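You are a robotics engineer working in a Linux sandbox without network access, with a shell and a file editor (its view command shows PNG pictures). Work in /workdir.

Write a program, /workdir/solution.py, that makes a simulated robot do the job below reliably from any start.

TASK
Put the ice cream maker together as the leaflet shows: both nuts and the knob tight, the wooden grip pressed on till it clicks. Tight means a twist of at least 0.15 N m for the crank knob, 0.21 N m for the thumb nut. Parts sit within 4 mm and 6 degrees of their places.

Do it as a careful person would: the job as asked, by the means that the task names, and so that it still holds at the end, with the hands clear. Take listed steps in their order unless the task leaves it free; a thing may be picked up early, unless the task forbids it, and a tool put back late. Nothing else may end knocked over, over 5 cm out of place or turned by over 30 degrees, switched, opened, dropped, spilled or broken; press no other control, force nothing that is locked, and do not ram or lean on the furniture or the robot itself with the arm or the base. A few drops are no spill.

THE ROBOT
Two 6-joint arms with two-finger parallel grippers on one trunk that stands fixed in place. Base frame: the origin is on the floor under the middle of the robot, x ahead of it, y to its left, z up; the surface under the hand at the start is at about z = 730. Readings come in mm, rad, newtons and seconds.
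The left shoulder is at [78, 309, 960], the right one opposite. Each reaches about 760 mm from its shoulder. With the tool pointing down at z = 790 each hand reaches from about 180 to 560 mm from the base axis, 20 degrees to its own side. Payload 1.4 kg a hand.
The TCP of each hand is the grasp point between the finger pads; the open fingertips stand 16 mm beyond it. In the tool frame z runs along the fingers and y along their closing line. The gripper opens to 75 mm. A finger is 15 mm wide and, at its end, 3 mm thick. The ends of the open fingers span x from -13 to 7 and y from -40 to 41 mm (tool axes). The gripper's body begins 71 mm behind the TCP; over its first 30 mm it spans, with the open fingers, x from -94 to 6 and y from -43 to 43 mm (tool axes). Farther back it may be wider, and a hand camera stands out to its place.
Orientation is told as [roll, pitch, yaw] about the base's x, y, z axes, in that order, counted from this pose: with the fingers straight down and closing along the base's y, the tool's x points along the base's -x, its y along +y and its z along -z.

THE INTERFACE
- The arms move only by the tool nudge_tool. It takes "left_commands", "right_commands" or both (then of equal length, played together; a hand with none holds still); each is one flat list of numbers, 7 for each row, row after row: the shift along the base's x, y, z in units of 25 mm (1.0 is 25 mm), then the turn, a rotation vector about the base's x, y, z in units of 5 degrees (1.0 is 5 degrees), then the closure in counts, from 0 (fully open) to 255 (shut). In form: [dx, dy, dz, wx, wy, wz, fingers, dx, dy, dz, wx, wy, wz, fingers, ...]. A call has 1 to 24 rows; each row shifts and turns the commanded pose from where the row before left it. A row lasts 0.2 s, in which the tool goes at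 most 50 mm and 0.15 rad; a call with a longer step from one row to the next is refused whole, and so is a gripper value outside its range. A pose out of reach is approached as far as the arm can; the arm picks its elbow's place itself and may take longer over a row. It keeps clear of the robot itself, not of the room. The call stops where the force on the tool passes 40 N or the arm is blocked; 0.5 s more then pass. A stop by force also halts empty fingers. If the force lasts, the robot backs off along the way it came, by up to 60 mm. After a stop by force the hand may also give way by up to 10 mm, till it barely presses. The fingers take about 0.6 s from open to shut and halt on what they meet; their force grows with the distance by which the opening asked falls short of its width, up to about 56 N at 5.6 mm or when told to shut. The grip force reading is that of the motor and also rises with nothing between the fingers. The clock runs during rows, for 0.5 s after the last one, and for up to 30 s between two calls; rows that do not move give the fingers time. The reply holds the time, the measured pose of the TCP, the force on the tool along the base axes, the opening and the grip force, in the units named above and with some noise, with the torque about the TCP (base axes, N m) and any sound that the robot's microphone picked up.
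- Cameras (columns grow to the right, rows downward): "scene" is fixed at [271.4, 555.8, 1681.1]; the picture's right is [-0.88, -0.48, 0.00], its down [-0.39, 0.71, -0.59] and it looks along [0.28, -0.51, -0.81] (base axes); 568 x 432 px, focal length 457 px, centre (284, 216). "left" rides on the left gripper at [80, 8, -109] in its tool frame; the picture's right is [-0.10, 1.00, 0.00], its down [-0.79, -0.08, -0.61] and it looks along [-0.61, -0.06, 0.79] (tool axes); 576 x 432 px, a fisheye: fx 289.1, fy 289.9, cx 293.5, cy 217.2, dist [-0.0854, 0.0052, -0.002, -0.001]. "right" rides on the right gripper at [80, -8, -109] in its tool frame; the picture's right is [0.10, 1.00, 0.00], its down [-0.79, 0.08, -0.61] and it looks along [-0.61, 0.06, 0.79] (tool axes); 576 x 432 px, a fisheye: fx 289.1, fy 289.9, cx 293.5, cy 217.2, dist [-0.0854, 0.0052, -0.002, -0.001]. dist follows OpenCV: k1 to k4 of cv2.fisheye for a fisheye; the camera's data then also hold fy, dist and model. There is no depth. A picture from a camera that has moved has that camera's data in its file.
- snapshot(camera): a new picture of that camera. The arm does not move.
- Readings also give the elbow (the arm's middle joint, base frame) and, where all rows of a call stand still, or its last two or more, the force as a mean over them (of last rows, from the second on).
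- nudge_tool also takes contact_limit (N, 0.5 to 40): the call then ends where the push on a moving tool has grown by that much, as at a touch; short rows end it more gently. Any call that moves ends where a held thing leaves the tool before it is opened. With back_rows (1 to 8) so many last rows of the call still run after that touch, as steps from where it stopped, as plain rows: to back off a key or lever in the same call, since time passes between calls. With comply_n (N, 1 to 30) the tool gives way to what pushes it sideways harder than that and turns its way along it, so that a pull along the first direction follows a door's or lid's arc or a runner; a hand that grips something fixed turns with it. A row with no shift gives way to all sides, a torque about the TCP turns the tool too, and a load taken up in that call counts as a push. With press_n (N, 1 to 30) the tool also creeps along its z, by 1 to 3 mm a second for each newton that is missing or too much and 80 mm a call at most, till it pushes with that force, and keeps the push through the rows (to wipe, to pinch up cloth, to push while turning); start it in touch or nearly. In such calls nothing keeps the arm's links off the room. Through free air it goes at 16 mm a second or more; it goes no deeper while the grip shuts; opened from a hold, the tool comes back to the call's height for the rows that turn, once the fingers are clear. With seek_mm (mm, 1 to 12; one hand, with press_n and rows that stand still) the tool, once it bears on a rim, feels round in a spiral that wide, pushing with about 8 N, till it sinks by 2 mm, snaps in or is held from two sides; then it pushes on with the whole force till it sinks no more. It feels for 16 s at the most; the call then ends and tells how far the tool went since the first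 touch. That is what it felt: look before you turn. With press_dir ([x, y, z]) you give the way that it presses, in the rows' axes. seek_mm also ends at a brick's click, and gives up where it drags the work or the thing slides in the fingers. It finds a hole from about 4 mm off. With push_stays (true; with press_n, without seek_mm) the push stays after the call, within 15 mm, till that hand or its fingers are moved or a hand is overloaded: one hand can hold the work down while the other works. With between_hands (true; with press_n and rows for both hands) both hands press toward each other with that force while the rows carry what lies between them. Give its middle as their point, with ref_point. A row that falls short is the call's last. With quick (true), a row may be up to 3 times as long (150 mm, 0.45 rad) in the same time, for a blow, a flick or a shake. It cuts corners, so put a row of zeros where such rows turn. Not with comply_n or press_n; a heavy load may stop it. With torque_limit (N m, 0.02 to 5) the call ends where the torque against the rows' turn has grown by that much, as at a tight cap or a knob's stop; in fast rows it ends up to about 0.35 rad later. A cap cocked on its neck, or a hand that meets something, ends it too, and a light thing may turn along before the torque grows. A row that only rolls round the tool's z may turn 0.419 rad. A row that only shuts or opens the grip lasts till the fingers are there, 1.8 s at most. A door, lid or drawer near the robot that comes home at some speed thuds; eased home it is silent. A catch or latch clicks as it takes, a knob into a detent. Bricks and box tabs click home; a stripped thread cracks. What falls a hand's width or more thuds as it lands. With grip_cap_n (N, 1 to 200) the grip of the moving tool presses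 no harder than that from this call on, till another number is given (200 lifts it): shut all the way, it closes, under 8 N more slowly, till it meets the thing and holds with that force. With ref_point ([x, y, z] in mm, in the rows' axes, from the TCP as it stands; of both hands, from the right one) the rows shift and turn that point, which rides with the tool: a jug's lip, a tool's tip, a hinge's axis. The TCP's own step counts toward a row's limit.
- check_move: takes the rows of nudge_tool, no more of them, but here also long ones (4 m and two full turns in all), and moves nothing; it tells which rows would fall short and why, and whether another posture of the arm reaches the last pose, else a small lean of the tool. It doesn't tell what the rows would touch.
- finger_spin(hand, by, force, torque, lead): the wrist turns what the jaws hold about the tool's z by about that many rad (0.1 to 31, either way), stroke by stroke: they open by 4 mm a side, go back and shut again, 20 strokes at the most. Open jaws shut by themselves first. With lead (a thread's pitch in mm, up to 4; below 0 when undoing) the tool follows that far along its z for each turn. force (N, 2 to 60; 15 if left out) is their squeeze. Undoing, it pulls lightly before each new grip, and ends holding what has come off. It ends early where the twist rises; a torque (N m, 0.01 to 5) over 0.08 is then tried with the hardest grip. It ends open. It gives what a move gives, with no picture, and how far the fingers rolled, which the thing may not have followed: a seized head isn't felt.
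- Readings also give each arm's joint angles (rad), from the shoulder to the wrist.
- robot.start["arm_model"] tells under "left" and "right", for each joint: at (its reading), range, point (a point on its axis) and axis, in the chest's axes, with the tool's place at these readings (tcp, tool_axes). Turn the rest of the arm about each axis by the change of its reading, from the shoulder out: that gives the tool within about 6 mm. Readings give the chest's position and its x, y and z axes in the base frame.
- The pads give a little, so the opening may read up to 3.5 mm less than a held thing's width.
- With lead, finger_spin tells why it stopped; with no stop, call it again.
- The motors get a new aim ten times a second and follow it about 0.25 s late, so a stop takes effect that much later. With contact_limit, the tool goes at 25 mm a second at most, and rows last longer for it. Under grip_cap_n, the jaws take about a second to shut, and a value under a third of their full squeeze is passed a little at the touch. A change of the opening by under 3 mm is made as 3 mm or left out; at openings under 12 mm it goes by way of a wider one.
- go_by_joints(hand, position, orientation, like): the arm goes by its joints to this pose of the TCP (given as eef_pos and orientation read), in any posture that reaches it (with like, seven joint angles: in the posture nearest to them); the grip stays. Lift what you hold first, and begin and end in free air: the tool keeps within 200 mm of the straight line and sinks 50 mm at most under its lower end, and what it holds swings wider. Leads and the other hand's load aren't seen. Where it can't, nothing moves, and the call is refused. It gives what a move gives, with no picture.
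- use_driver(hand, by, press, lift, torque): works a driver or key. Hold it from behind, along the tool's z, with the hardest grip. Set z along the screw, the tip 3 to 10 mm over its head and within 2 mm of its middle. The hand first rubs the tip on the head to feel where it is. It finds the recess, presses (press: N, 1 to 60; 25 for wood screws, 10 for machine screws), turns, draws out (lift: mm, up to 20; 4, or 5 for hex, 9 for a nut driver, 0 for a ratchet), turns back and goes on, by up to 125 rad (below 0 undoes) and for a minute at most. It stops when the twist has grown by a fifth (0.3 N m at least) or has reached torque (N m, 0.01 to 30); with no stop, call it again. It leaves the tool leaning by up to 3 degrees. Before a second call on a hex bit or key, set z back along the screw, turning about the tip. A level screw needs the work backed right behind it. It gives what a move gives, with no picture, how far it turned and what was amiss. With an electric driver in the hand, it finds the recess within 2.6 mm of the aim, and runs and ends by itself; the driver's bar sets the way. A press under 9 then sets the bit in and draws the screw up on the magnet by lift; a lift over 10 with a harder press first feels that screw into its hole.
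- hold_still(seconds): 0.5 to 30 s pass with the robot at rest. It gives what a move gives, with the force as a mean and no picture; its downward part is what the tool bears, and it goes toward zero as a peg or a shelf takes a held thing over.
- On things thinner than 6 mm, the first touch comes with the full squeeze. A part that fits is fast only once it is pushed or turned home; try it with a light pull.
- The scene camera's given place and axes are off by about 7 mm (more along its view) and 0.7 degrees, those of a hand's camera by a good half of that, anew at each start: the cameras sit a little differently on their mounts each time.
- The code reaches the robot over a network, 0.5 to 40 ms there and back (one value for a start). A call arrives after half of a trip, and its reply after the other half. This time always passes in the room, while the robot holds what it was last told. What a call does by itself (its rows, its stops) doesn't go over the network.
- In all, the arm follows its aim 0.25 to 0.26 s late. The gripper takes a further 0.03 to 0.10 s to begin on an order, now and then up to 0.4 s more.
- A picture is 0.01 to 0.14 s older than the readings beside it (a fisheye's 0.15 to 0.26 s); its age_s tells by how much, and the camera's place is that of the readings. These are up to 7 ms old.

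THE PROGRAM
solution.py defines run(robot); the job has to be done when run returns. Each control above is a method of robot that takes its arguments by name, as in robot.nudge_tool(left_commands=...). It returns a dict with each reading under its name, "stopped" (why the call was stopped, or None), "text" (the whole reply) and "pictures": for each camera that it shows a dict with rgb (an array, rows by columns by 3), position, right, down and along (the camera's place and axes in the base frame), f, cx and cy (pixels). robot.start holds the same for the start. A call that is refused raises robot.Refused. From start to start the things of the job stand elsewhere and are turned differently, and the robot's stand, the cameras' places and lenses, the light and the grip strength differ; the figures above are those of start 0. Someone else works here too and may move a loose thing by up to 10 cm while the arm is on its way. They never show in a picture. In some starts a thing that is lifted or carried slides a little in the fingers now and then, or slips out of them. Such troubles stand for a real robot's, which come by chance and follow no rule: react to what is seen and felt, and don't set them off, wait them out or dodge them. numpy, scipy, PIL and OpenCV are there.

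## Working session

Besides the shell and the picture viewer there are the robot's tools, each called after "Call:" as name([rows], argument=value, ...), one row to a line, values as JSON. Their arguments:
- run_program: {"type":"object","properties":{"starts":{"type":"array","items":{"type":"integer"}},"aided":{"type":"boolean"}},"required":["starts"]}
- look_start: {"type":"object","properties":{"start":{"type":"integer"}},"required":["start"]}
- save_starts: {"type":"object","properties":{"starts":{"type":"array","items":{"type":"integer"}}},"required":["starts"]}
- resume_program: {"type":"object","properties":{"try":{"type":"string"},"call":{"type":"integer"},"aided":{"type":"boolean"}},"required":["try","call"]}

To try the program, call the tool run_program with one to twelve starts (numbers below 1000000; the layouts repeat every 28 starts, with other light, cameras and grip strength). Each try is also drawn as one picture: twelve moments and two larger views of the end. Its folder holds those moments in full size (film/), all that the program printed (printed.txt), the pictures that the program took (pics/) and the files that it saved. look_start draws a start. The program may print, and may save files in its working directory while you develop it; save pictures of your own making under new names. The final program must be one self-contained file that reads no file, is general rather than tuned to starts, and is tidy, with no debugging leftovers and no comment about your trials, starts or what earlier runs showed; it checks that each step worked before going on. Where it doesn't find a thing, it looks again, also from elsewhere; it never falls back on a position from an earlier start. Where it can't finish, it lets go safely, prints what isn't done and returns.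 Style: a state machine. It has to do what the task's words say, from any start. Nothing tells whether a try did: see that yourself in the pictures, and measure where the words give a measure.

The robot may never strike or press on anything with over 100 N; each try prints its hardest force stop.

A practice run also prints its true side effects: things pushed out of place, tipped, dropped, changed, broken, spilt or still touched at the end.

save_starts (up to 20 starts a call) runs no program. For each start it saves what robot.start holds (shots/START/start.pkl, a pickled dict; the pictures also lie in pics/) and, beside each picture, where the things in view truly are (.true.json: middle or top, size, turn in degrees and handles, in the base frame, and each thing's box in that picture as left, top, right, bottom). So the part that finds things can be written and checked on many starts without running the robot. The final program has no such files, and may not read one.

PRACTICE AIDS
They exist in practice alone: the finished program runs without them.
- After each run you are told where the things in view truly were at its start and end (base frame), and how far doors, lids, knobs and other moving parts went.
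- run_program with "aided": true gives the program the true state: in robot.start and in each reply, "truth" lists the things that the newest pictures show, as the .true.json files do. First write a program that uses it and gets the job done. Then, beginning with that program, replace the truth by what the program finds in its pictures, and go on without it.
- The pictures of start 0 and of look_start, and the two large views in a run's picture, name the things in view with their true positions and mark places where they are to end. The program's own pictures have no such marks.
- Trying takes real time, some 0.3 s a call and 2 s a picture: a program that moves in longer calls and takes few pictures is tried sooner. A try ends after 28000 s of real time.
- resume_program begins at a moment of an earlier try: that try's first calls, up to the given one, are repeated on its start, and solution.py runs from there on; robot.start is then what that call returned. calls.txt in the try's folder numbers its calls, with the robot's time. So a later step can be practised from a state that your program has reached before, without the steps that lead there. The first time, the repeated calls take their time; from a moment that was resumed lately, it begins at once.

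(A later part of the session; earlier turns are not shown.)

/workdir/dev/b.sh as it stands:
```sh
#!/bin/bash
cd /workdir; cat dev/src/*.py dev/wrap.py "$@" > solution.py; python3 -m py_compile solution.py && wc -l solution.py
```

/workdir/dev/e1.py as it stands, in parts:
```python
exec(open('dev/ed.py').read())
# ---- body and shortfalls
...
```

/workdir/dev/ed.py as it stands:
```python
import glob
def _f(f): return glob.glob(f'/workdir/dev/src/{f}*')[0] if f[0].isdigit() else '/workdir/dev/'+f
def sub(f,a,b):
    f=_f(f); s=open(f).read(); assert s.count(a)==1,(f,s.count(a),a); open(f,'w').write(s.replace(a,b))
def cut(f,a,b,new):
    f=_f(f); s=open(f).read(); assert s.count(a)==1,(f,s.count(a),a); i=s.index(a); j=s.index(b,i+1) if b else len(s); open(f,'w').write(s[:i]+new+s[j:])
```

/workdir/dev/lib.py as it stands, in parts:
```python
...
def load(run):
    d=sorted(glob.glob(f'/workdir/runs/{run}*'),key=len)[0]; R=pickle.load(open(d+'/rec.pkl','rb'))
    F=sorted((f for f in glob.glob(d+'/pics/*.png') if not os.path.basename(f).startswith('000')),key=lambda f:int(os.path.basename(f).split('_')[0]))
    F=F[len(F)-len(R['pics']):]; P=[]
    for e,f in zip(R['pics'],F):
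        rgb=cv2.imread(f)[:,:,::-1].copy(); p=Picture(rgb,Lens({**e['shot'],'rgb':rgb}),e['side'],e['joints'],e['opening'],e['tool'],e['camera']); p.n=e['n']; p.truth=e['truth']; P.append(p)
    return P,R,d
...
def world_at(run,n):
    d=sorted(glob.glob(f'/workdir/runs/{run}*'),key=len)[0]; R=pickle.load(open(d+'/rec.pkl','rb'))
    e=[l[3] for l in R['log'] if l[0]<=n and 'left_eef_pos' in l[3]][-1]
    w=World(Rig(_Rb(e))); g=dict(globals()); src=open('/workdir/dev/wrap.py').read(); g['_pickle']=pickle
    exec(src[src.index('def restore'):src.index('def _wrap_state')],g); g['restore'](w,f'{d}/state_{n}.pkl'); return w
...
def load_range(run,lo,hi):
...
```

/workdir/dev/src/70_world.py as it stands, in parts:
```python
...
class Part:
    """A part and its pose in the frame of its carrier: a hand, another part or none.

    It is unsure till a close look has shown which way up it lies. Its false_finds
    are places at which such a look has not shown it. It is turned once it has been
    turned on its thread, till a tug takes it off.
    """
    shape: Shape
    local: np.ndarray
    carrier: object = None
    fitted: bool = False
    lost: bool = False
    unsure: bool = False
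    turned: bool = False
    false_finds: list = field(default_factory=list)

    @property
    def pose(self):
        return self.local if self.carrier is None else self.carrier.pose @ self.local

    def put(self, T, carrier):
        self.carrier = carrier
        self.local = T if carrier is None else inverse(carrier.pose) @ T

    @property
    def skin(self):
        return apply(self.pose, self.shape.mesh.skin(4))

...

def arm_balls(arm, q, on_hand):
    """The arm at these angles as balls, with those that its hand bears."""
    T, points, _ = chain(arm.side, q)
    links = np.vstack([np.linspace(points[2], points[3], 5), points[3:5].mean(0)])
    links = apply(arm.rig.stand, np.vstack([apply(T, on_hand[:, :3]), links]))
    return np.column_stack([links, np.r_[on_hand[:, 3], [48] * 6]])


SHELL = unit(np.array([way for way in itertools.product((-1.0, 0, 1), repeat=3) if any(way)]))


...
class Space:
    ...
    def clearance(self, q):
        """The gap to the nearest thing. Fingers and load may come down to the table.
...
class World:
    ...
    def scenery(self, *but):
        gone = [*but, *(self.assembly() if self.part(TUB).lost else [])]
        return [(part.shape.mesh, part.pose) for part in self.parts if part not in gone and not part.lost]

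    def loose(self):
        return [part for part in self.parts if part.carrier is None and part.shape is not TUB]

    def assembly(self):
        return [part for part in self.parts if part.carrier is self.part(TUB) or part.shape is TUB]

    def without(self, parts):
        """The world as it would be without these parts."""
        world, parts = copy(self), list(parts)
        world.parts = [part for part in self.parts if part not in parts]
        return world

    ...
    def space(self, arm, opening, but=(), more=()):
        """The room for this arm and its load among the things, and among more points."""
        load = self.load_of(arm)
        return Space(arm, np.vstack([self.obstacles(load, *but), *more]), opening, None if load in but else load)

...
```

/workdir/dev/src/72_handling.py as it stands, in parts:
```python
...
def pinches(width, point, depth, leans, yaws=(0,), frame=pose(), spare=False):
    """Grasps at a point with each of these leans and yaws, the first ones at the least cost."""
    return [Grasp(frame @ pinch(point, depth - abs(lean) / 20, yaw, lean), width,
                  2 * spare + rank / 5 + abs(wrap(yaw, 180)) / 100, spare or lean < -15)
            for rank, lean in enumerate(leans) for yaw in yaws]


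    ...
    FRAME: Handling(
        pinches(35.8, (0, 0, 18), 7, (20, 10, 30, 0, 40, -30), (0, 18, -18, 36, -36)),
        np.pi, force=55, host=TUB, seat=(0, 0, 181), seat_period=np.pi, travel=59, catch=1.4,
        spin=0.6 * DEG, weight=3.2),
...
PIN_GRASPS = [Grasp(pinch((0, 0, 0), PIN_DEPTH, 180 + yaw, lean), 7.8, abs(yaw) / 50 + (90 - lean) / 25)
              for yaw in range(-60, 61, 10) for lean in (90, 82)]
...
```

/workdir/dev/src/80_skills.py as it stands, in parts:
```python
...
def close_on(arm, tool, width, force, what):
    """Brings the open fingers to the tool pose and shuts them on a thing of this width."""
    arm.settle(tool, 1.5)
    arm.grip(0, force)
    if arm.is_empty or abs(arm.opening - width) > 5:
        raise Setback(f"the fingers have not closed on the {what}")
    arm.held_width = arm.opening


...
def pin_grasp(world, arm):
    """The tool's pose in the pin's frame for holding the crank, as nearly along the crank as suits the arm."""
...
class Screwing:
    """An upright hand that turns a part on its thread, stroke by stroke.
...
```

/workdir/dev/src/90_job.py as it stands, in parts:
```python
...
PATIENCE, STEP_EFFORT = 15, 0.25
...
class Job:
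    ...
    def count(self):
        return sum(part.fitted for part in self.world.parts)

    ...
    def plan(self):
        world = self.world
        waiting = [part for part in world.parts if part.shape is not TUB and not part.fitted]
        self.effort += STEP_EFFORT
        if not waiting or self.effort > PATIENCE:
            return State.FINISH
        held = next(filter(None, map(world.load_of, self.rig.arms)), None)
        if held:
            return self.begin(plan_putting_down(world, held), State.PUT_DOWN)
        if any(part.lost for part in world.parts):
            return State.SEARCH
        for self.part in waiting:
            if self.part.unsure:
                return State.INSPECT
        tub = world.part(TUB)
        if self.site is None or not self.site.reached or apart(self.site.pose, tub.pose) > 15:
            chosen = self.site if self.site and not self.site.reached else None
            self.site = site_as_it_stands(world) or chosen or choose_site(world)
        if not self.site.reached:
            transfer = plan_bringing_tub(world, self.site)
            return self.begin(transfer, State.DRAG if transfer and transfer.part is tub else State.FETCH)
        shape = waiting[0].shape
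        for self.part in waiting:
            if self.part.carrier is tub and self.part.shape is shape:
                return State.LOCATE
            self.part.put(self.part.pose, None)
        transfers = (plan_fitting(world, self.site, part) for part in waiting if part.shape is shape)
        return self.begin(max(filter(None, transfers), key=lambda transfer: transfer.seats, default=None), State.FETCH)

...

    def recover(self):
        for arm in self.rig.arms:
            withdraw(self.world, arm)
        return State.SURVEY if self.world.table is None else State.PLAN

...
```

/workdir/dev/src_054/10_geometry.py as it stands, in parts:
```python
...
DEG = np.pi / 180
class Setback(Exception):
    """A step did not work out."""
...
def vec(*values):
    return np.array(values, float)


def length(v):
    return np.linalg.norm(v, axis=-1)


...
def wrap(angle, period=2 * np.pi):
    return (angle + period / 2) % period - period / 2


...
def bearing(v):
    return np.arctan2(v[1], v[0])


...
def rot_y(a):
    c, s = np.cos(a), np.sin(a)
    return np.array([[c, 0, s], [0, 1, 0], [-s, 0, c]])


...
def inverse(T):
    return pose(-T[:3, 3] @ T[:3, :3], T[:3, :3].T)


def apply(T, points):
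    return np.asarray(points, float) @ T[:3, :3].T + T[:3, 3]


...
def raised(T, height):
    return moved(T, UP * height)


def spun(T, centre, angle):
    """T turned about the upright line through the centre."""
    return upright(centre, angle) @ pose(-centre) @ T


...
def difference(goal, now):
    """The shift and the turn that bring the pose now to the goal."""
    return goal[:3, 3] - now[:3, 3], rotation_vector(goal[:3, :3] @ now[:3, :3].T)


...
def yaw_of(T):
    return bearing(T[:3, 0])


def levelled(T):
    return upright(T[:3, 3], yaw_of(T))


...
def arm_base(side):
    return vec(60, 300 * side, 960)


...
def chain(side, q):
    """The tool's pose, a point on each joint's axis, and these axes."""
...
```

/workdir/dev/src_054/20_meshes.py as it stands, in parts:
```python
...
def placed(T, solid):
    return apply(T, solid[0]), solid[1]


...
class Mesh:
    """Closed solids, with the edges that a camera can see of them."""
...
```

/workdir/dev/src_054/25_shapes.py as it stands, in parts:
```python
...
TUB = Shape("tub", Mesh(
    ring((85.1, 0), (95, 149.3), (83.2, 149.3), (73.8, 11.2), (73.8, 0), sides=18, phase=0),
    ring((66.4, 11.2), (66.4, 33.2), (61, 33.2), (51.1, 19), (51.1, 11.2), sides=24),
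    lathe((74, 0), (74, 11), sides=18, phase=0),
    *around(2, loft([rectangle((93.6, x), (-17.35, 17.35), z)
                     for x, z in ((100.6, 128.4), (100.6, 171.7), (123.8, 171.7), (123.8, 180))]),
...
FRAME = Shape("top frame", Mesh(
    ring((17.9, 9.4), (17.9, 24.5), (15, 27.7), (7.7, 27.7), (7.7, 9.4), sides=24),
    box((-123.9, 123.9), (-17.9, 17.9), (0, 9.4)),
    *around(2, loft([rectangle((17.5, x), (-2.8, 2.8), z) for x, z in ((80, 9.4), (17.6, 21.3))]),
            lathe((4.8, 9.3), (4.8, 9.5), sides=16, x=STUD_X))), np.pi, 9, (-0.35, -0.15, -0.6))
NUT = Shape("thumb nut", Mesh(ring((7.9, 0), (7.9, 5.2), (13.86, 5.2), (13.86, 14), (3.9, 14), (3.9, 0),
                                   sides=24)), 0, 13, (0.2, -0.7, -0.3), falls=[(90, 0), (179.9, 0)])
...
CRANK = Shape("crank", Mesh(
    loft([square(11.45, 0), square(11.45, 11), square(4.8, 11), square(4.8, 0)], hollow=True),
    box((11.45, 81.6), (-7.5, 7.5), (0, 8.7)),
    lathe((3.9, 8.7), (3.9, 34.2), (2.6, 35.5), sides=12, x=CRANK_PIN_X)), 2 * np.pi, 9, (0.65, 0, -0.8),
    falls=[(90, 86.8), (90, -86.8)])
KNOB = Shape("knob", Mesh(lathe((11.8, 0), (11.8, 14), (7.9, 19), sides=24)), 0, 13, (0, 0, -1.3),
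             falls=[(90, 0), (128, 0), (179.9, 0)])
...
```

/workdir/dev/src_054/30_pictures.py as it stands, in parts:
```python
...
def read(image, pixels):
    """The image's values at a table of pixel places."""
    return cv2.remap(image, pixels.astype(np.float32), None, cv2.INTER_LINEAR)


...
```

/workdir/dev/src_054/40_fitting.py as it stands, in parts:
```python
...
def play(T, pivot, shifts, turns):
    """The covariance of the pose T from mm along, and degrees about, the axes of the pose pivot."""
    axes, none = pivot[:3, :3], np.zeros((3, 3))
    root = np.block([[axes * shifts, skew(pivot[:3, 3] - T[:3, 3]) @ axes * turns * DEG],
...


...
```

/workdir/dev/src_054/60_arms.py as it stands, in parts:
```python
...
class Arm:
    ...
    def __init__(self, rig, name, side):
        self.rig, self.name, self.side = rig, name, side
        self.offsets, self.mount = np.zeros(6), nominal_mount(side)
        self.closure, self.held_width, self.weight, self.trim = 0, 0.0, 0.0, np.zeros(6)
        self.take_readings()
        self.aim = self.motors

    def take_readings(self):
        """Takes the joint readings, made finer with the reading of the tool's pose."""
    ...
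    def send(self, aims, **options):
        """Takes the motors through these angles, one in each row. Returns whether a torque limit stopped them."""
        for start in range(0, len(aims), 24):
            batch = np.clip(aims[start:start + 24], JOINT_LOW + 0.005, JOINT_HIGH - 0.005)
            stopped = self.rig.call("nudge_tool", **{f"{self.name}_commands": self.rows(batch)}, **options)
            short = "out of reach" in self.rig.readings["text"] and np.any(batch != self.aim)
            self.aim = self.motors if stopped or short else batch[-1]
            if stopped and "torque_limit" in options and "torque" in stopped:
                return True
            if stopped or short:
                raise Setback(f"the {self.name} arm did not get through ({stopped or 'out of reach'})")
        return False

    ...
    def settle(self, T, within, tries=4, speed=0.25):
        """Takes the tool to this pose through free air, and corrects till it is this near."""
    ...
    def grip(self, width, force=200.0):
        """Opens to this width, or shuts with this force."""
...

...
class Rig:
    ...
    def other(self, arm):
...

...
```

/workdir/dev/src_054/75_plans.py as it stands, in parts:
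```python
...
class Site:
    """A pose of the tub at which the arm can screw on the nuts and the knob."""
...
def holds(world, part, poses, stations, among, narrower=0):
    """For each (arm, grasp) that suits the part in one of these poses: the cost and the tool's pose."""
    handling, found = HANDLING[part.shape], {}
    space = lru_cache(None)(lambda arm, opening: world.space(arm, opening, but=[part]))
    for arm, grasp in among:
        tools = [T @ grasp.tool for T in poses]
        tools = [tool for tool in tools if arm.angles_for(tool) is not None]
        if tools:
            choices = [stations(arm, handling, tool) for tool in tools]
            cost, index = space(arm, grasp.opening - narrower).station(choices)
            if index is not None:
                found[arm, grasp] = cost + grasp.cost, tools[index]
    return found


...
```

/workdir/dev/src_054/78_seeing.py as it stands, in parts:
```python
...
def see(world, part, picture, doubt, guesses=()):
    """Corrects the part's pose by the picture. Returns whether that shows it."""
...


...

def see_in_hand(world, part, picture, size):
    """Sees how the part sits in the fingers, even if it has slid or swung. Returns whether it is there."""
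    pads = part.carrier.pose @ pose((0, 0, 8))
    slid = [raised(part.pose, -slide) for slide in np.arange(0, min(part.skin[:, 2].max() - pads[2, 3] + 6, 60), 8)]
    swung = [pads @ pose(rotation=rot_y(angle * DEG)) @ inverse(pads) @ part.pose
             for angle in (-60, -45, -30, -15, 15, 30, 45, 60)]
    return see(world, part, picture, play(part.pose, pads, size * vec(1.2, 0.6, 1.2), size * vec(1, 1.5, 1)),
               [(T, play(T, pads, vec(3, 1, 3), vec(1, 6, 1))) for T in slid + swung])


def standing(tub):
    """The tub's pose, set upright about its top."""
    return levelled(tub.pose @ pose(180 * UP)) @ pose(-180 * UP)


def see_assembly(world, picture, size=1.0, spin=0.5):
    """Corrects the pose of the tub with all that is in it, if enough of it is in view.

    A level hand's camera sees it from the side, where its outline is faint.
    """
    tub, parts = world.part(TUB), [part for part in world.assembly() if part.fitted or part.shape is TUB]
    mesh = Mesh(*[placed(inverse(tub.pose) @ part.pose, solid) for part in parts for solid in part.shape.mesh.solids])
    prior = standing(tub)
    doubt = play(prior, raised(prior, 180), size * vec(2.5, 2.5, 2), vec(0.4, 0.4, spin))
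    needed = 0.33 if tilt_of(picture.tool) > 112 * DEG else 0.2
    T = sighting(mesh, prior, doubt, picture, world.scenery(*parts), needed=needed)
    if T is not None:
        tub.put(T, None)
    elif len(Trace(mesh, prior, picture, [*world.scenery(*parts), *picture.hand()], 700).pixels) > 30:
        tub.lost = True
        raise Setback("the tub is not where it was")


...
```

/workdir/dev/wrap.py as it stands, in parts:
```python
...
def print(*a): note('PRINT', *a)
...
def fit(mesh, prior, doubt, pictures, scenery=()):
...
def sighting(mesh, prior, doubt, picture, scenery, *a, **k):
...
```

```bash
cd /workdir && cat dev/src/40_fitting.py; cat dev/p1.py
```

```text
# ------------------------------------------------- fitting meshes to pictures

def spread(shift=0.0, rise=0.0, tilt=0.0, spin=0.0):
    """The covariance of a pose, from mm and degrees."""
    return np.diag((vec(shift, shift, rise, tilt * DEG, tilt * DEG, spin * DEG) + 1e-5) ** 2)


def play(T, pivot, shifts, turns):
    """The covariance of the pose T from mm along, and degrees about, the axes of the pose pivot."""
    axes, none = pivot[:3, :3], np.zeros((3, 3))
    root = np.block([[axes * shifts, skew(pivot[:3, 3] - T[:3, 3]) @ axes * turns * DEG],
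                     [none, axes * turns * DEG]])
    return root @ root.T + spread()


@dataclass
class Fit:
    pose: np.ndarray
    support: float = 0.0
    count: float = 0.0
    covariance: np.ndarray = None


class Trace:
    """The outline of a mesh in one picture, and how it moves with the mesh's pose."""

    def __init__(self, mesh, T, picture, scenery, most):
        self.picture = picture
        eye = apply(inverse(T), picture.eye)
        points, directions = mesh.outline(eye, 0.008, most)
        keep = ~mesh.hides(eye, points)
        points, directions = apply(T, points[keep]), directions[keep] @ T[:3, :3].T
        sight = points - picture.eye
        aside = 0.008 * length(sight)[:, None] * unit(np.cross(sight, directions))
        keep = picture.sees(np.vstack([points + aside, points - aside]), scenery).reshape(2, -1).all(0)
        self.points, directions = points[keep], directions[keep]
        self.pixels = picture.project(self.points)
        flow = np.stack([picture.project(self.points + 0.01 * axis) - self.pixels
                         for axis in np.eye(3)], -1) / 0.01
        self.normals = unit(np.einsum("nij,nj->ni", flow, directions))[:, ::-1] * (1, -1)
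        self.flow = np.concatenate([flow, -flow @ skew(self.points - T[:3, 3])], -1)
        self.rates = np.einsum("ni,nij->nj", self.normals, self.flow)

    @property
    def shares(self):
        """What each point counts for. Edges that coincide in the picture count once."""
        return 1 / cKDTree(self.pixels).query_ball_point(self.pixels, 1.2, return_length=True)

    def supports(self, changes, blur):
        """How well the outline lies on edges after each of these changes of the pose."""
        grain = cv2.GaussianBlur(self.picture.grain, (0, 0), blur)
        pixels = self.pixels + (changes @ self.flow.reshape(-1, 6).T).reshape(len(changes), -1, 2)
        return np.einsum("kni,ni->k", read(grain, pixels), doubled(self.normals))

    def peaks(self, reach):
        """The places of the edges across the outline, and their strengths."""
        steps = np.arange(-reach - 1, reach + 1.01, 0.5)
        across = self.pixels[:, None] + steps[:, None] * self.normals[:, None]
        along = self.normals[:, None, ::-1] * (1, -1)
        strips = [read(self.picture.tones, across + k * along) for k in (-1.2, 0, 1.2)]
        mean = sum(strips) / 3
        slope = length(mean[:, 2:] - mean[:, :-2])
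        askew = length(strips[2] - strips[0])[:, 2:-2] / 2.4
        before, here, after = slope[:, :-2], slope[:, 1:-1], slope[:, 2:]
        places = steps[2:-2] + 0.25 * (after - before) / np.maximum(2 * here - before - after, 1e-6)
        peak = (here > before) & (here >= after)
        return np.where(peak, places, 99), peak * here ** 2 / (here ** 2 + 4.0 ** 2 + 6 * askew ** 2)


def traces_of(mesh, T, pictures, scenery, most):
    traces = [Trace(mesh, T, picture, [*scenery, *picture.hand(but=mesh)], most)
              for picture in pictures]
    return [trace for trace in traces if len(trace.pixels) > 3]


def refine(mesh, prior, T, doubt, pictures, scenery, reaches=(4, 2.5, 2)):
    """Draws the mesh's outline onto the nearest edges, from the pose T on."""
    stiffness, result = np.linalg.inv(doubt), Fit(prior, covariance=doubt)
    for reach in reaches:
        traces = traces_of(mesh, T, pictures, scenery, 700)
        if not traces:
            break
        places, strengths = map(np.vstack, zip(*[trace.peaks(reach) for trace in traces]))
        rates, rows = np.vstack([trace.rates for trace in traces]), np.arange(len(places))
        gone, change = np.concatenate(difference(T, prior)), np.zeros(6)
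        for width in np.geomspace(reach / 2, max(reach / 4, 0.6), 6):
            misses = places - (rates @ change)[:, None]
            likely = strengths * np.exp(-0.5 * (misses / width) ** 2)
            best = likely.argmax(1)
            weighted = rates.T * likely[rows, best]
            information = stiffness + weighted @ rates
            change = np.linalg.solve(information, weighted @ places[rows, best] - stiffness @ gone)
        T = moved(T, change[:3], change[3:])
        shares = np.concatenate([trace.shares for trace in traces])
        result = Fit(T, np.average(likely.max(1), weights=shares), shares.sum(), np.linalg.inv(information))
    return result


def fit(mesh, prior, doubt, pictures, scenery=()):
    """The pose near the prior, within the covariance doubt, that suits the pictures best."""
    traces = traces_of(mesh, prior, pictures, scenery, 250)
    if not traces:
        return Fit(prior, covariance=doubt)
    draws = np.random.default_rng(0).normal(size=(1000, 6)) @ np.linalg.cholesky(doubt).T
    changes = draws * np.linspace(0, 1.6, 1000)[:, None]
    for blur, share in ((2.2, 0.3), (1.5, 0.12)):
        best = np.argsort(-sum(trace.supports(changes, blur) for trace in traces))[:20]
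        changes = np.vstack([changes[best], changes[best].repeat(25, 0) + share * draws[:500]])
    scores = sum(trace.supports(changes, 1.0) for trace in traces)
    rates = np.vstack([trace.rates for trace in traces])
    results = []
    while len(results) < 3 and np.isfinite(scores.max()):
        change = changes[scores.argmax()]
        start = moved(prior, change[:3], change[3:])
        results.append(refine(mesh, prior, start, doubt, pictures, scenery))
        scores[np.abs((changes - change) @ rates.T).mean(1) < 2] = -np.inf
    return max(results, key=lambda result: result.support)
"""offline dry run of the planner on surveyed worlds"""
exec(open('/workdir/dev/lib.py').read())
ORDER=(CAN,DASHER,LID,FRAME,NUT,NUT,BUSHING,CRANK,KNOB,GRIP)
def lean(T): return round((180-tilt_of(T)/DEG)*(-1 if T[2,0]>0.1 else 1))
def dry(w,out):
    tub=w.part(TUB); site=site_as_it_stands(w) or choose_site(w); first=topview(w,[(TUB,site.pose)],0.3)
    def do(t):
        out.append(f'({t.part.shape.name[-4:].strip()} {t.arm.name[0]}{lean(t.pick)})'); t.part.put(settled(t.part.shape,t.end),None)
    out.append(f'{site.arm.name[0]}{site.pose[:2,3].round().astype(int)}')
    for k in range(14):
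        if site_as_it_stands(w): break
        t=plan_bringing_tub(w,site)
        if not t: raise Setback('tub')
        do(t)
    else: raise Setback('loop')
    site=site_as_it_stands(w); second=topview(w,[],0.3)
    for s in ORDER:
        p=[p for p in w.parts if p.shape is s and not p.fitted][0]
        for k in range(6):
            t=plan_fitting(w,site,p)
            if not t: raise Setback(s.name)
            if t.seats: break
            do(t)
        else: raise Setback('loop')
        p.put(t.end,tub); p.fitted=True; out.append(f'{t.arm.name[0]}{lean(t.drop)}')
    return first,second
ims=[]
for s in sys.argv[1:]:
    w=world_at(srun(s),65); t0=time.time(); out=[]
    try: ims+=dry(w,out)
    except Setback as e: out+=['FAIL',str(e)]; ims+=[topview(w,[],0.3)]*2
    print(s,'%.0fs'%(time.time()-t0),*out,flush=True)
show(ims,4)
```

```bash
cd /workdir && cat > dev/t1.py <<'EOF'
"""tub sightings replayed with turned guesses"""
exec(open('dev/lib.py').read())
def worlds(run,want):
    d=f'runs/{run}'; st=sorted(int(f.split('_')[-1][:-4]) for f in glob.glob(d+'/state_*.pkl')); w=world_at(run,st[0])
    for p in load_range(run,64,99999):
        if not want(p): continue
        S=pickle.load(open(f'{d}/state_{max(x for x in st if x<p.n)}.pkl','rb'))
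        for part,(nm,L,c,T),f in zip(w.parts,p.e['parts'],S['flags']):
            part.fitted,part.lost=f[:2]; part.local,part.carrier=(L,w.parts[c]) if isinstance(c,int) else (T,None)
        yield w,p
if __name__=='__main__':
  for run in sys.argv[1:]:
    k=0; t0=time.time(); out=[]
    for w,p in worlds(run,lambda p:any(f[0]=='tub' for f in p.e['fits']) and [f for f in p.e['fits'] if f[0]=='tub'][0][3]<0.55):
        if w.part(FRAME).fitted: break
        tub=w.part(TUB); parts=[q for q in w.assembly() if q.fitted or q is tub]
        mesh=Mesh(*[placed(inverse(tub.pose)@q.pose,s) for q in parts for s in q.shape.mesh.solids]); prior=standing(tub)
        doubt=play(prior,raised(prior,180),vec(2.5,2.5,2),vec(.4,.4,.5)); sc=w.scenery(*parts); k+=1
        F=[fit(mesh,spun(prior,prior[:3,3],a*DEG),(9 if a else 1)*doubt,[p],sc) for a in (0,0.01,-14,-7,7,14)]
        T=sighting(mesh,prior,doubt,p,sc,[(spun(prior,prior[:3,3],a*DEG),9*doubt) for a in (-14,-7,7,14)])
        dy=0 if T is None else wrap(yaw_of(T)-yaw_of(prior))/DEG
        if abs(dy)>2.5 or run=='055_start47': print(run,p.n,'turn %.1f'%dy,*['%.2f/%d'%(f.support,f.count) for f in F],flush=True)
    print(run,k,'%.0fs'%(time.time()-t0),flush=True)
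EOF
(python3 dev/t1.py 055_start47 055_start29 055_start31 055_start35 055_start37 054_start28 054_start30 054_start32 052_start20 052_start21 052_start23 > /tmp/a.txt 2>&1 &
python3 dev/t1.py 055_start39 055_start42 055_start49 054_start33 054_start35 054_start36 054_start38 053_start6 053_start8 053_start10 053_start22 053_start25 > /tmp/b.txt 2>&1; wait); cat /tmp/a.txt /tmp/b.txt
```

```text
055_start47 560 turn 11.3 0.11/156 0.44/127 0.51/125 0.53/128 0.57/126 0.57/125
055_start47 565 turn 12.3 0.48/135 0.50/131 0.50/131 0.55/135 0.55/124 0.63/121
055_start47 583 turn 13.0 0.47/126 0.52/134 0.43/155 0.56/144 0.53/131 0.64/127
055_start47 3 17s
055_start29 1 2s
055_start31 0 2s
055_start35 14 31s
055_start37 0 2s
054_start28 129 turn 6.8 0.42/58 0.46/59 0.51/60 0.49/67 0.53/59 0.48/63
054_start28 4 8s
054_start30 5 17s
054_start32 0 2s
052_start20 10 24s
052_start21 0 3s
052_start23 0 2s
055_start39 5 16s
055_start42 5 7s
055_start49 4 15s
054_start33 0 3s
054_start35 124 turn -3.5 0.39/297 0.52/296 0.28/271 0.51/289 0.27/308 0.34/301
054_start35 16 39s
054_start36 1 2s
054_start38 0 1s
053_start6 0 3s
053_start8 0 4s
053_start10 0 2s
053_start22 6 15s
053_start25 125 turn -2.6 0.52/316 0.54/314 0.31/278 0.54/312 0.29/325 0.39/322
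053_start25 8 9s
```

```bash
cd /workdir && cp -r dev/src dev/src_055 && cat > /tmp/e3.py <<'EOF'
exec(open('dev/ed.py').read())
cut('70','''def arm_balls(arm, q, on_hand):''','''SHELL =''','''def arm_balls(arm, q, on_hand):
    """The arm at these angles as balls, with the motor that stands out from its wrist and those that its hand bears."""
    T, points, axes = chain(arm.side, q)
    links = np.vstack([np.linspace(points[2], points[3], 5), points[3:5].mean(0)])
    motor = points[4] + arm.side * np.outer((45, 78), axes[4])
    centres = apply(arm.rig.stand, np.vstack([apply(T, on_hand[:, :3]), links, motor]))
    return np.column_stack([centres, np.r_[on_hand[:, 3], [48] * 6, [40] * 2]])


''')
sub('60','''        self.closure, self.held_width, self.weight, self.trim = 0, 0.0, 0.0, np.zeros(6)
''','''        self.closure, self.held_width, self.weight, self.trim = 0, 0.0, 0.0, np.zeros(6)
        self.leans = False
''')
sub('60','''            self.aim = self.motors if stopped or short else batch[-1]
''','''            self.aim = self.motors if stopped or short else batch[-1]
            leant, self.leans = self.leans, "leant on" in self.rig.readings["text"]
            if self.leans and not leant:
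                raise Setback(f"the {self.name} arm has touched something")
''')
sub('80','''    arm.settle(tool, 1.5)
    arm.grip(0, force)
''','''    arm.settle(tool, 1.5)
    if length((arm.pose - tool)[:3, 3]) > 8:
        raise Setback(f"the fingers do not get to the {what}")
    arm.grip(0, force)
''')
sub('72','''        pinches(35.8, (0, 0, 18), 7, (20, 10, 30, 0, 40, -30), (0, 18, -18, 36, -36)),
''','''        pinches(35.8, (0, 0, 18), 7, (20, 10, 30, 0, 40, -30))
        + pinches(35.8, (0, 0, 20), 6, (20, 10, 30, 0, 40, -30), (18, -18, 36, -36)),
''')
cut('78','''def see_in_hand''','''def standing''','''def see_in_hand(world, part, picture, size):
    """Sees how the part sits in the fingers, even if it has slid, swung or turned. Returns whether it is there."""
    pads = part.carrier.pose @ pose((0, 0, 8))
    slid = [raised(part.pose, -slide) for slide in np.arange(0, min(part.skin[:, 2].max() - pads[2, 3] + 6, 60), 8)]
    swung = [pads @ pose(rotation=rot_y(angle * DEG)) @ inverse(pads) @ part.pose
             for angle in (-60, -45, -30, -15, 15, 30, 45, 60)]
    turned = [spun(part.pose, pads[:3, 3], angle * DEG) for angle in (-33, -20, -8, 8, 20, 33) if part.shape.period]
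    guesses = [(T, play(T, pads, vec(3, 1, 3), vec(1, 6, 1))) for T in slid + swung]
    guesses += [(T, play(T, levelled(pads), vec(2, 2, 2), vec(1.5, 1.5, 4))) for T in turned]
    return see(world, part, picture, play(part.pose, pads, size * vec(1.2, 0.6, 1.2), size * vec(1, 1.5, 1)), guesses)


''')
sub('78','''    T = sighting(mesh, prior, doubt, picture, world.scenery(*parts), needed=needed)
''','''    turned = [(spun(prior, prior[:3, 3], angle * DEG), 9 * doubt) for angle in (-14, -7, 7, 14)]
    T = sighting(mesh, prior, doubt, picture, world.scenery(*parts), turned * (not world.part(FRAME).fitted), needed)
''')
sub('78','''    A level hand's camera sees it from the side, where its outline is faint.
''','''    A level hand's camera sees it from the side, where its outline is faint.
    Without the frame, only its lugs show whether it has been turned.
''')
sub('70','''    turned on its thread, till a tug takes it off.
''','''    turned on its thread, till a tug takes it off. Its bad_holds have led to a setback.
''')
sub('70','''    false_finds: list = field(default_factory=list)
''','''    false_finds: list = field(default_factory=list)
    bad_holds: list = field(default_factory=list)
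''')
sub('75','''cost + grasp.cost, tools[index]''','''cost + grasp.cost + part.bad_holds.count((arm, grasp)) / 2, tools[index]''')
sub('90','''        self.effort += STEP_EFFORT
''','''        self.effort, self.transfer = self.effort + STEP_EFFORT, None
''')
sub('90','''    def recover(self):
''','''    def recover(self):
        if self.transfer:
            self.part.bad_holds.append((self.transfer.arm, self.transfer.grasp))
''')
EOF
python3 /tmp/e3.py && bash dev/b.sh && awk 'length>120' dev/src/*.py; (python3 dev/p1.py $(seq 0 13) > /tmp/a.txt 2>&1 & python3 dev/p1.py $(seq 14 27) > /tmp/b.txt 2>&1; wait); cat /tmp/a.txt /tmp/b.txt | cut -c1-220
```

```text
2765 solution.py
0 7s l[389 277] (can l20) (lid l20) (tub l60) l20 l75 l40 (rame r40) l20 l0 (nut r30) l0 l10 (rank r10) l10 (knob r0) l0 r87
1 4s l[387 229] l20 l60 l40 l40 (nut l30) l0 l0 l40 l20 (knob r0) l0 r87
2 7s l[393 229] (can l20) (lid l30) (tub l4) l20 l30 l40 (rame r20) l40 (nut r0) l0 l0 l20 (rank r27) l0 l0 r87
3 9s l[367 257] (can l20) (lid l20) (rank r10) (tub l30) l20 l45 l40 (rame r40) l20 (nut r30) l0 l0 l10 l10 l0 (grip r20) r87
4 10s l[325 159] (can l20) (sher l30) (lid l20) (tub l4) l20 l30 l40 r30 (nut r0) l0 (nut r0) l0 r30 (rank l20) l0 (knob r-33) l0 r-62
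5 7s l[393 229] (can l20) (sher l30) (tub l4) l20 l30 l40 (rame r10) l40 (nut r0) l0 (nut r0) l0 l10 l20 l0 r-77
6 7s l[343 150] (can l20) (knob l0) (tub l4) l20 l30 l40 l20 (nut r0) l0 l0 r30 l20 l0 r-77
7 7s l[361 166] (can l20) (hing l10) (tub l16) l20 l30 l40 r40 l0 (nut r0) l0 l10 (rank r40) l10 (knob r0) l0 r87
8 9s l[351 145] (can l20) (lid l20) (tub l4) l20 l30 l40 r30 (nut r0) l0 (nut r0) l0 l10 (rank r20) l20 l0 r-77
9 9s l[324 244] (can r20) (rame r20) (hing l10) (rank l10) (tub l16) l20 l30 l40 l20 (nut r0) l0 (nut r0) l0 l10 l10 l0 r77
10 7s l[383 231] (can l20) (tub l4) l20 l30 l40 l40 (nut r10) l0 (nut r30) l0 l10 l0 (knob r0) l0 r87
11 8s l[361 191] (can l20) (tub l30) l20 l30 l40 (rame r20) r40 (nut r20) l0 l0 r40 l27 (knob r0) l0 l-77
12 7s l[379 184] (can l20) (lid l20) (rank l10) (tub l45) l20 l30 l40 r40 l0 (nut r0) l0 r40 l10 (knob r0) l0 r87
13 8s l[360 140] (can l20) (nut l0) (tub l15) l20 l30 l40 r30 l0 (nut r40) l0 l20 (rank r20) l20 (knob r30) l0 r87
14 14s r[ 360 -140] (nut r0) (nut r0) (hing r30) (rank l40) (knob r-33) (grip r0) (tub r4) r60 l75 l40 r20 r0 r0 r20 (rank l20) r20 (knob r30) r0 r77
15 7s l[397 253] (can l20) (knob l0) (tub l4) l20 l30 l40 l40 (nut r0) l0 l0 l30 l10 l0 (grip r30) r87
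16 9s l[351 145] (can l20) (sher l30) (lid l20) (hing l10) (tub l30) l20 l30 l40 r30 (nut l30) l0 l0 l10 (rank r0) l0 l0 r87
17 7s l[324 244] (can l20) (sher l30) (lid l20) (nut l0) (tub l45) l20 l30 l40 l20 (nut r0) l0 l0 l40 (rank r40) l0 l0 r97
18 8s l[343 150] (nut l0) (rank l10) (tub l16) l20 l45 l40 r30 l0 (nut r0) l0 l10 l10 (knob r20) l0 r87
19 7s l[377 209] (lid l20) (nut l-20) (nut l0) (tub l4) l20 l30 l40 (rame r30) l20 l0 l0 (hing r10) l10 l10 l0 r87
20 6s l[325 159] (can l20) (lid l20) (tub l4) l20 l30 l40 r30 (nut r0) l0 (nut l30) l0 r30 l0 l0 r87
21 10s l[360 140] (can l20) (hing l40) (tub l4) l20 l30 l40 r30 (nut r0) l0 (nut r0) l0 l10 (rank r20) l10 (knob r0) l0 r-47
22 9s l[377 209] (sher l30) (tub l45) l20 l30 l40 (rame r40) l20 (nut r0) l0 (nut r0) l0 l30 l10 l0 l-62
23 7s l[377 255] (can r20) (sher l30) (tub l15) l20 l30 l40 (rame r20) l20 (nut r0) l0 l0 l30 l10 l0 r87
24 9s l[360 140] (can l20) (lid l20) (tub l4) l20 l30 l40 r30 (nut r0) l0 (nut r0) l0 l20 (rank r0) l0 l0 r-62
25 6s l[334 178] (can l20) (lid l20) (tub l15) l20 l30 l40 r40 l0 l0 r40 (rank r20) l10 l0 r87
26 8s l[360 140] (can l20) (tub l30) l20 l30 l40 r30 (nut r20) l0 l0 r30 (rank r10) l10 (knob r0) l0 r87
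27 8s l[387 206] (can l21) (tub l30) l20 l60 l40 (rame r40) l20 (nut r20) l0 l0 l30 (rank l40) l10 (knob r10) l0 r-62
```

```bash
cd /workdir && cat > /tmp/v6.py <<'EOF'
exec(open('dev/t1.py').read().split("if __name__")[0])
for run,ns in (('050_start13',(1053,1056)),('054_start38',(796,802)),('055_start47',(147,150,181))):
    d=f'runs/{run}'; R=pickle.load(open(d+'/rec.pkl','rb')); st=sorted(int(f.split('_')[-1][:-4]) for f in glob.glob(d+'/state_*.pkl'))
    for n in ns:
        s=max(x for x in st if x<=n); w=world_at(run,s); w.rig.readings=[l[3] for l in R['log'] if l[0]==n][0]
        for a in w.rig.arms: a.take_readings(); a.aim=a.motors
        a=w.rig.arms[1]; print(run,n,'%.1f'%w.space(a,50,but=w.loose()).clearance(a.joints))
w=world_at('055_start47',443); p=load_range('055_start47',442,442)[0]; f=w.part(FRAME); b=f.pose
print(see_in_hand(w,f,p,1.5),difference(f.pose,b)[0],difference(f.pose,b)[1]/DEG)
EOF
python3 /tmp/v6.py; cat > dev/q6.py <<'EOF'
exec(open('dev/lib.py').read())
def at_knob(run):
    L=open(f'runs/{run}/notes.txt').read().split('\n')
    ns=[int(l[1:].split()[0]) for i,l in enumerate(L) if l.endswith('INSERT') and 'knob' in [x for x in L[:i] if 'FETCH' in x][-1]]
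    if not ns: return None
    w=world_at(run,ns[0]); S=pickle.load(open(f'runs/{run}/state_{ns[0]}.pkl','rb'))
    return w,Site(w.rig.arms[S['site'][0]=='right'],*S['site'][1:])
if __name__=='__main__':
  for run in sys.argv[1:]:
    r=at_knob(run.split('/')[-1])
    if not r: continue
    w,site=r; arm=w.rig.other(site.arm); crank=w.part(CRANK); g=pin_grasp(w,arm); k=[i for i,G in enumerate(PIN_GRASPS) if G.tool is g][0]
    s=Screwing(w,site,w.part(KNOB),w.part(KNOB).pose); out=[(s.first-s.last)/DEG]
    for nut in [p for p in w.parts if p.shape is NUT]:
        s=Screwing(w.without([crank]),site,nut,nut.pose); out.append((s.first-s.last)/DEG)
    print(run,'crank off by %.0f'%(wrap(yaw_of(crank.pose)-bearing(arm_base(arm.side)-crank.pose[:3,3]))/DEG),f"{-60+k//2*10}{'ab'[k%2]}",np.round(out),flush=True)
EOF
python3 dev/q6.py runs/05[345]*
```

```text
050_start13 1053 -10.7
050_start13 1056 -16.3
054_start38 796 -16.0
054_start38 802 -19.2
055_start47 147 -13.6
055_start47 150 -14.4
055_start47 181 -11.8
True [-3.77 -7.6   0.45] [ 0.27  0.15 36.43]
runs/053_start10 crank off by -11 0a [240. 240. 236.]
runs/053_start22 crank off by -45 0b [216. 240. 236.]
runs/053_start25 crank off by -8 -20b [176. 240. 240.]
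runs/053_start26 crank off by 5 40a [128. 236. 240.]
runs/053_start6 crank off by 8 30a [124. 236. 236.]
runs/053_start8 crank off by 22 20a [188. 240. 236.]
runs/054_start28 crank off by 24 0a [240. 240. 240.]
runs/054_start29 crank off by -42 0b [ 88. 240. 240.]
runs/054_start30 crank off by -25 0a [240. 240. 240.]
runs/054_start32 crank off by -44 0b [204. 240. 240.]
runs/054_start33 crank off by 22 0a [240. 240. 240.]
runs/054_start35 crank off by -24 0b [192. 240. 236.]
runs/054_start36 crank off by 38 0a [240. 240. 236.]
runs/054_start38 crank off by -14 0a [236. 240. 236.]
runs/055_start29 crank off by -42 0b [ 92. 240. 240.]
runs/055_start31 crank off by -41 0b [220. 240. 240.]
runs/055_start35 crank off by -21 0b [188. 240. 236.]
runs/055_start37 crank off by 14 0a [244. 244. 244.]
runs/055_start39 crank off by 14 10a [240. 240. 240.]
runs/055_start42 crank off by -11 -30a [124. 240. 240.]
runs/055_start49 crank off by -7 -30b [188. 240. 240.]
```

```bash
cd /workdir && for r in 35 49 42; do n=$(grep "FETCH top frame" runs/055_start$r/notes.txt | tail -1 | sed 's/^\[\([0-9]*\).*/\1/'); python3 dev/m.py 055_start$r $n $((n+130)) -t | grep -v "see top\|see dasher" | sed '/CHECK/q' | cut -c1-110; done; grep -h PRINT runs/055_start{29,31,35,37,39,42,49}/notes.txt
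```

```text
287 FETCH top frame right lean 40 [569. -200] -> [364. 158.]
298 INSERT
302 see tub 0.65/28 [-2. 5.7 0.7] [0.2 0.1 0]
305 see tub 0.56/38 [0.2 -0.2 0.6] [0 0.1 -0.1]
311 lower from 62.4 to 36.9 (0.0) in 5 [-1. 1.6] [0.4 -0.7 0.2]
314 see tub 0.60/48 [-1.4 0.1 0.3] [0.2 0.3 -0.1]
320 lower from 39.4 to 37.0 (0.0) in 2 [-0.9 2.] [0.9 -0.8 0.2]
323 see tub 0.62/42 [-1. 0.1 -0.3] [0.1 0.2 0]
328 lower from 42.2 to 36.9 (0.0) in 2 [-1.1 -0.1] [0.3 -0.3 0.1]
331 see tub 0.63/47 [-1.9 1.1 -0.1] [0.1 0.3 0]
337 lower from 39.3 to 37.3 (0.0) in 2 [0.9 1.] [1. -0.6 0]
340 see tub 0.58/47 [-1.1 0.5 0.3] [0.2 0.2 0]
346 lower from 41.5 to 37.6 (0.0) in 2 [0.6 1.4] [0.6 -0.7 0]
349 see tub 0.56/47 [0.8 -0.5 0] [0 0 0]
355 lower from 41.5 to 37.3 (0.0) in 2 [0.2 0.5] [0.4 -0.4 0]
358 see tub 0.62/48 [0 0.7 0.1] [0.2 0.1 0]
368 lower from 44.5 to 15.6 (0.0) in 6 [-1.2 2.7] [0.9 -0.4 0.1]
371 see tub 0.53/70 0.55/71 [0.2 -0.3 -0.2] [0.1 0.1 -0.1]
378 lower from 20.5 to 10.0 (0.0) in 3 [0.4 2.] [0.6 -0.3 0.1]
381 see tub 0.58/67 [-0.4 0 0.1] [0.1 0.1 0]
388 lower from 15.8 to 2.4 (0.0) in 3 [-0.1 1.9] [0.5 -0.3 0.3]
392 CHECK
292 FETCH top frame right lean 30 [529. -341.] -> [356. 137.]
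302 INSERT
306 see tub 0.72/56 [1.5 4.4 0] [0.3 0.2 0]
311 see tub 0.69/71 [-1.5 1.4 -0.6] [0.3 0.3 0]
319 lower from 69.2 to 37.1 (0.0) in 4 [-1. 1.2] [0.6 -0.4 0.2]
322 see tub 0.68/78 [0.2 0.2 -0.5] [0.1 0 -0.1]
328 lower from 39.5 to 38.0 (0.0) in 2 [0.1 0.6] [0.9 -0.7 0.2]
331 see tub 0.70/80 [-0.5 0.7 0.2] [0.2 0.2 0]
338 lower from 44.6 to 37.9 (0.0) in 3 [0.2 0] [1. -0.6 0]
341 see tub 0.69/80 [-0.1 0.9 0.1] [0.2 0.1 0]
353 lower from 47.1 to 0.3 (0.0) in 8 [-1.4 0.9] [0.2 0 0.1]
357 CHECK
427 FETCH top frame right lean 20 [266. -420] -> [359. -141.]
437 INSERT
441 see tub 0.71/99 [0.5 3. 1.] [0.1 -0.2 -0.2]
444 see tub 0.69/107 [0.8 0.9 0.3] [0.1 -0.2 -0.1]
453 lower from 63.6 to 32.6 (0.0) in 5 [-0.5 -0.8] [0.2 -0.2 0]
456 see tub 0.55/120 [-0.3 -0.7 -0.3] [-0.1 0 0]
462 lower from 37.6 to 19.5 (0.0) in 4 [0.7 1.5] [0.4 -0.6 -0.1]
465 see tub 0.51/125 0.52/127 [0 0 -0.1] [-0.2 0.2 -0.2]
472 lower from 24.8 to -0.3 (0.0) in 5 [-1.2 0] [0 0.1 0.2]
476 CHECK
```

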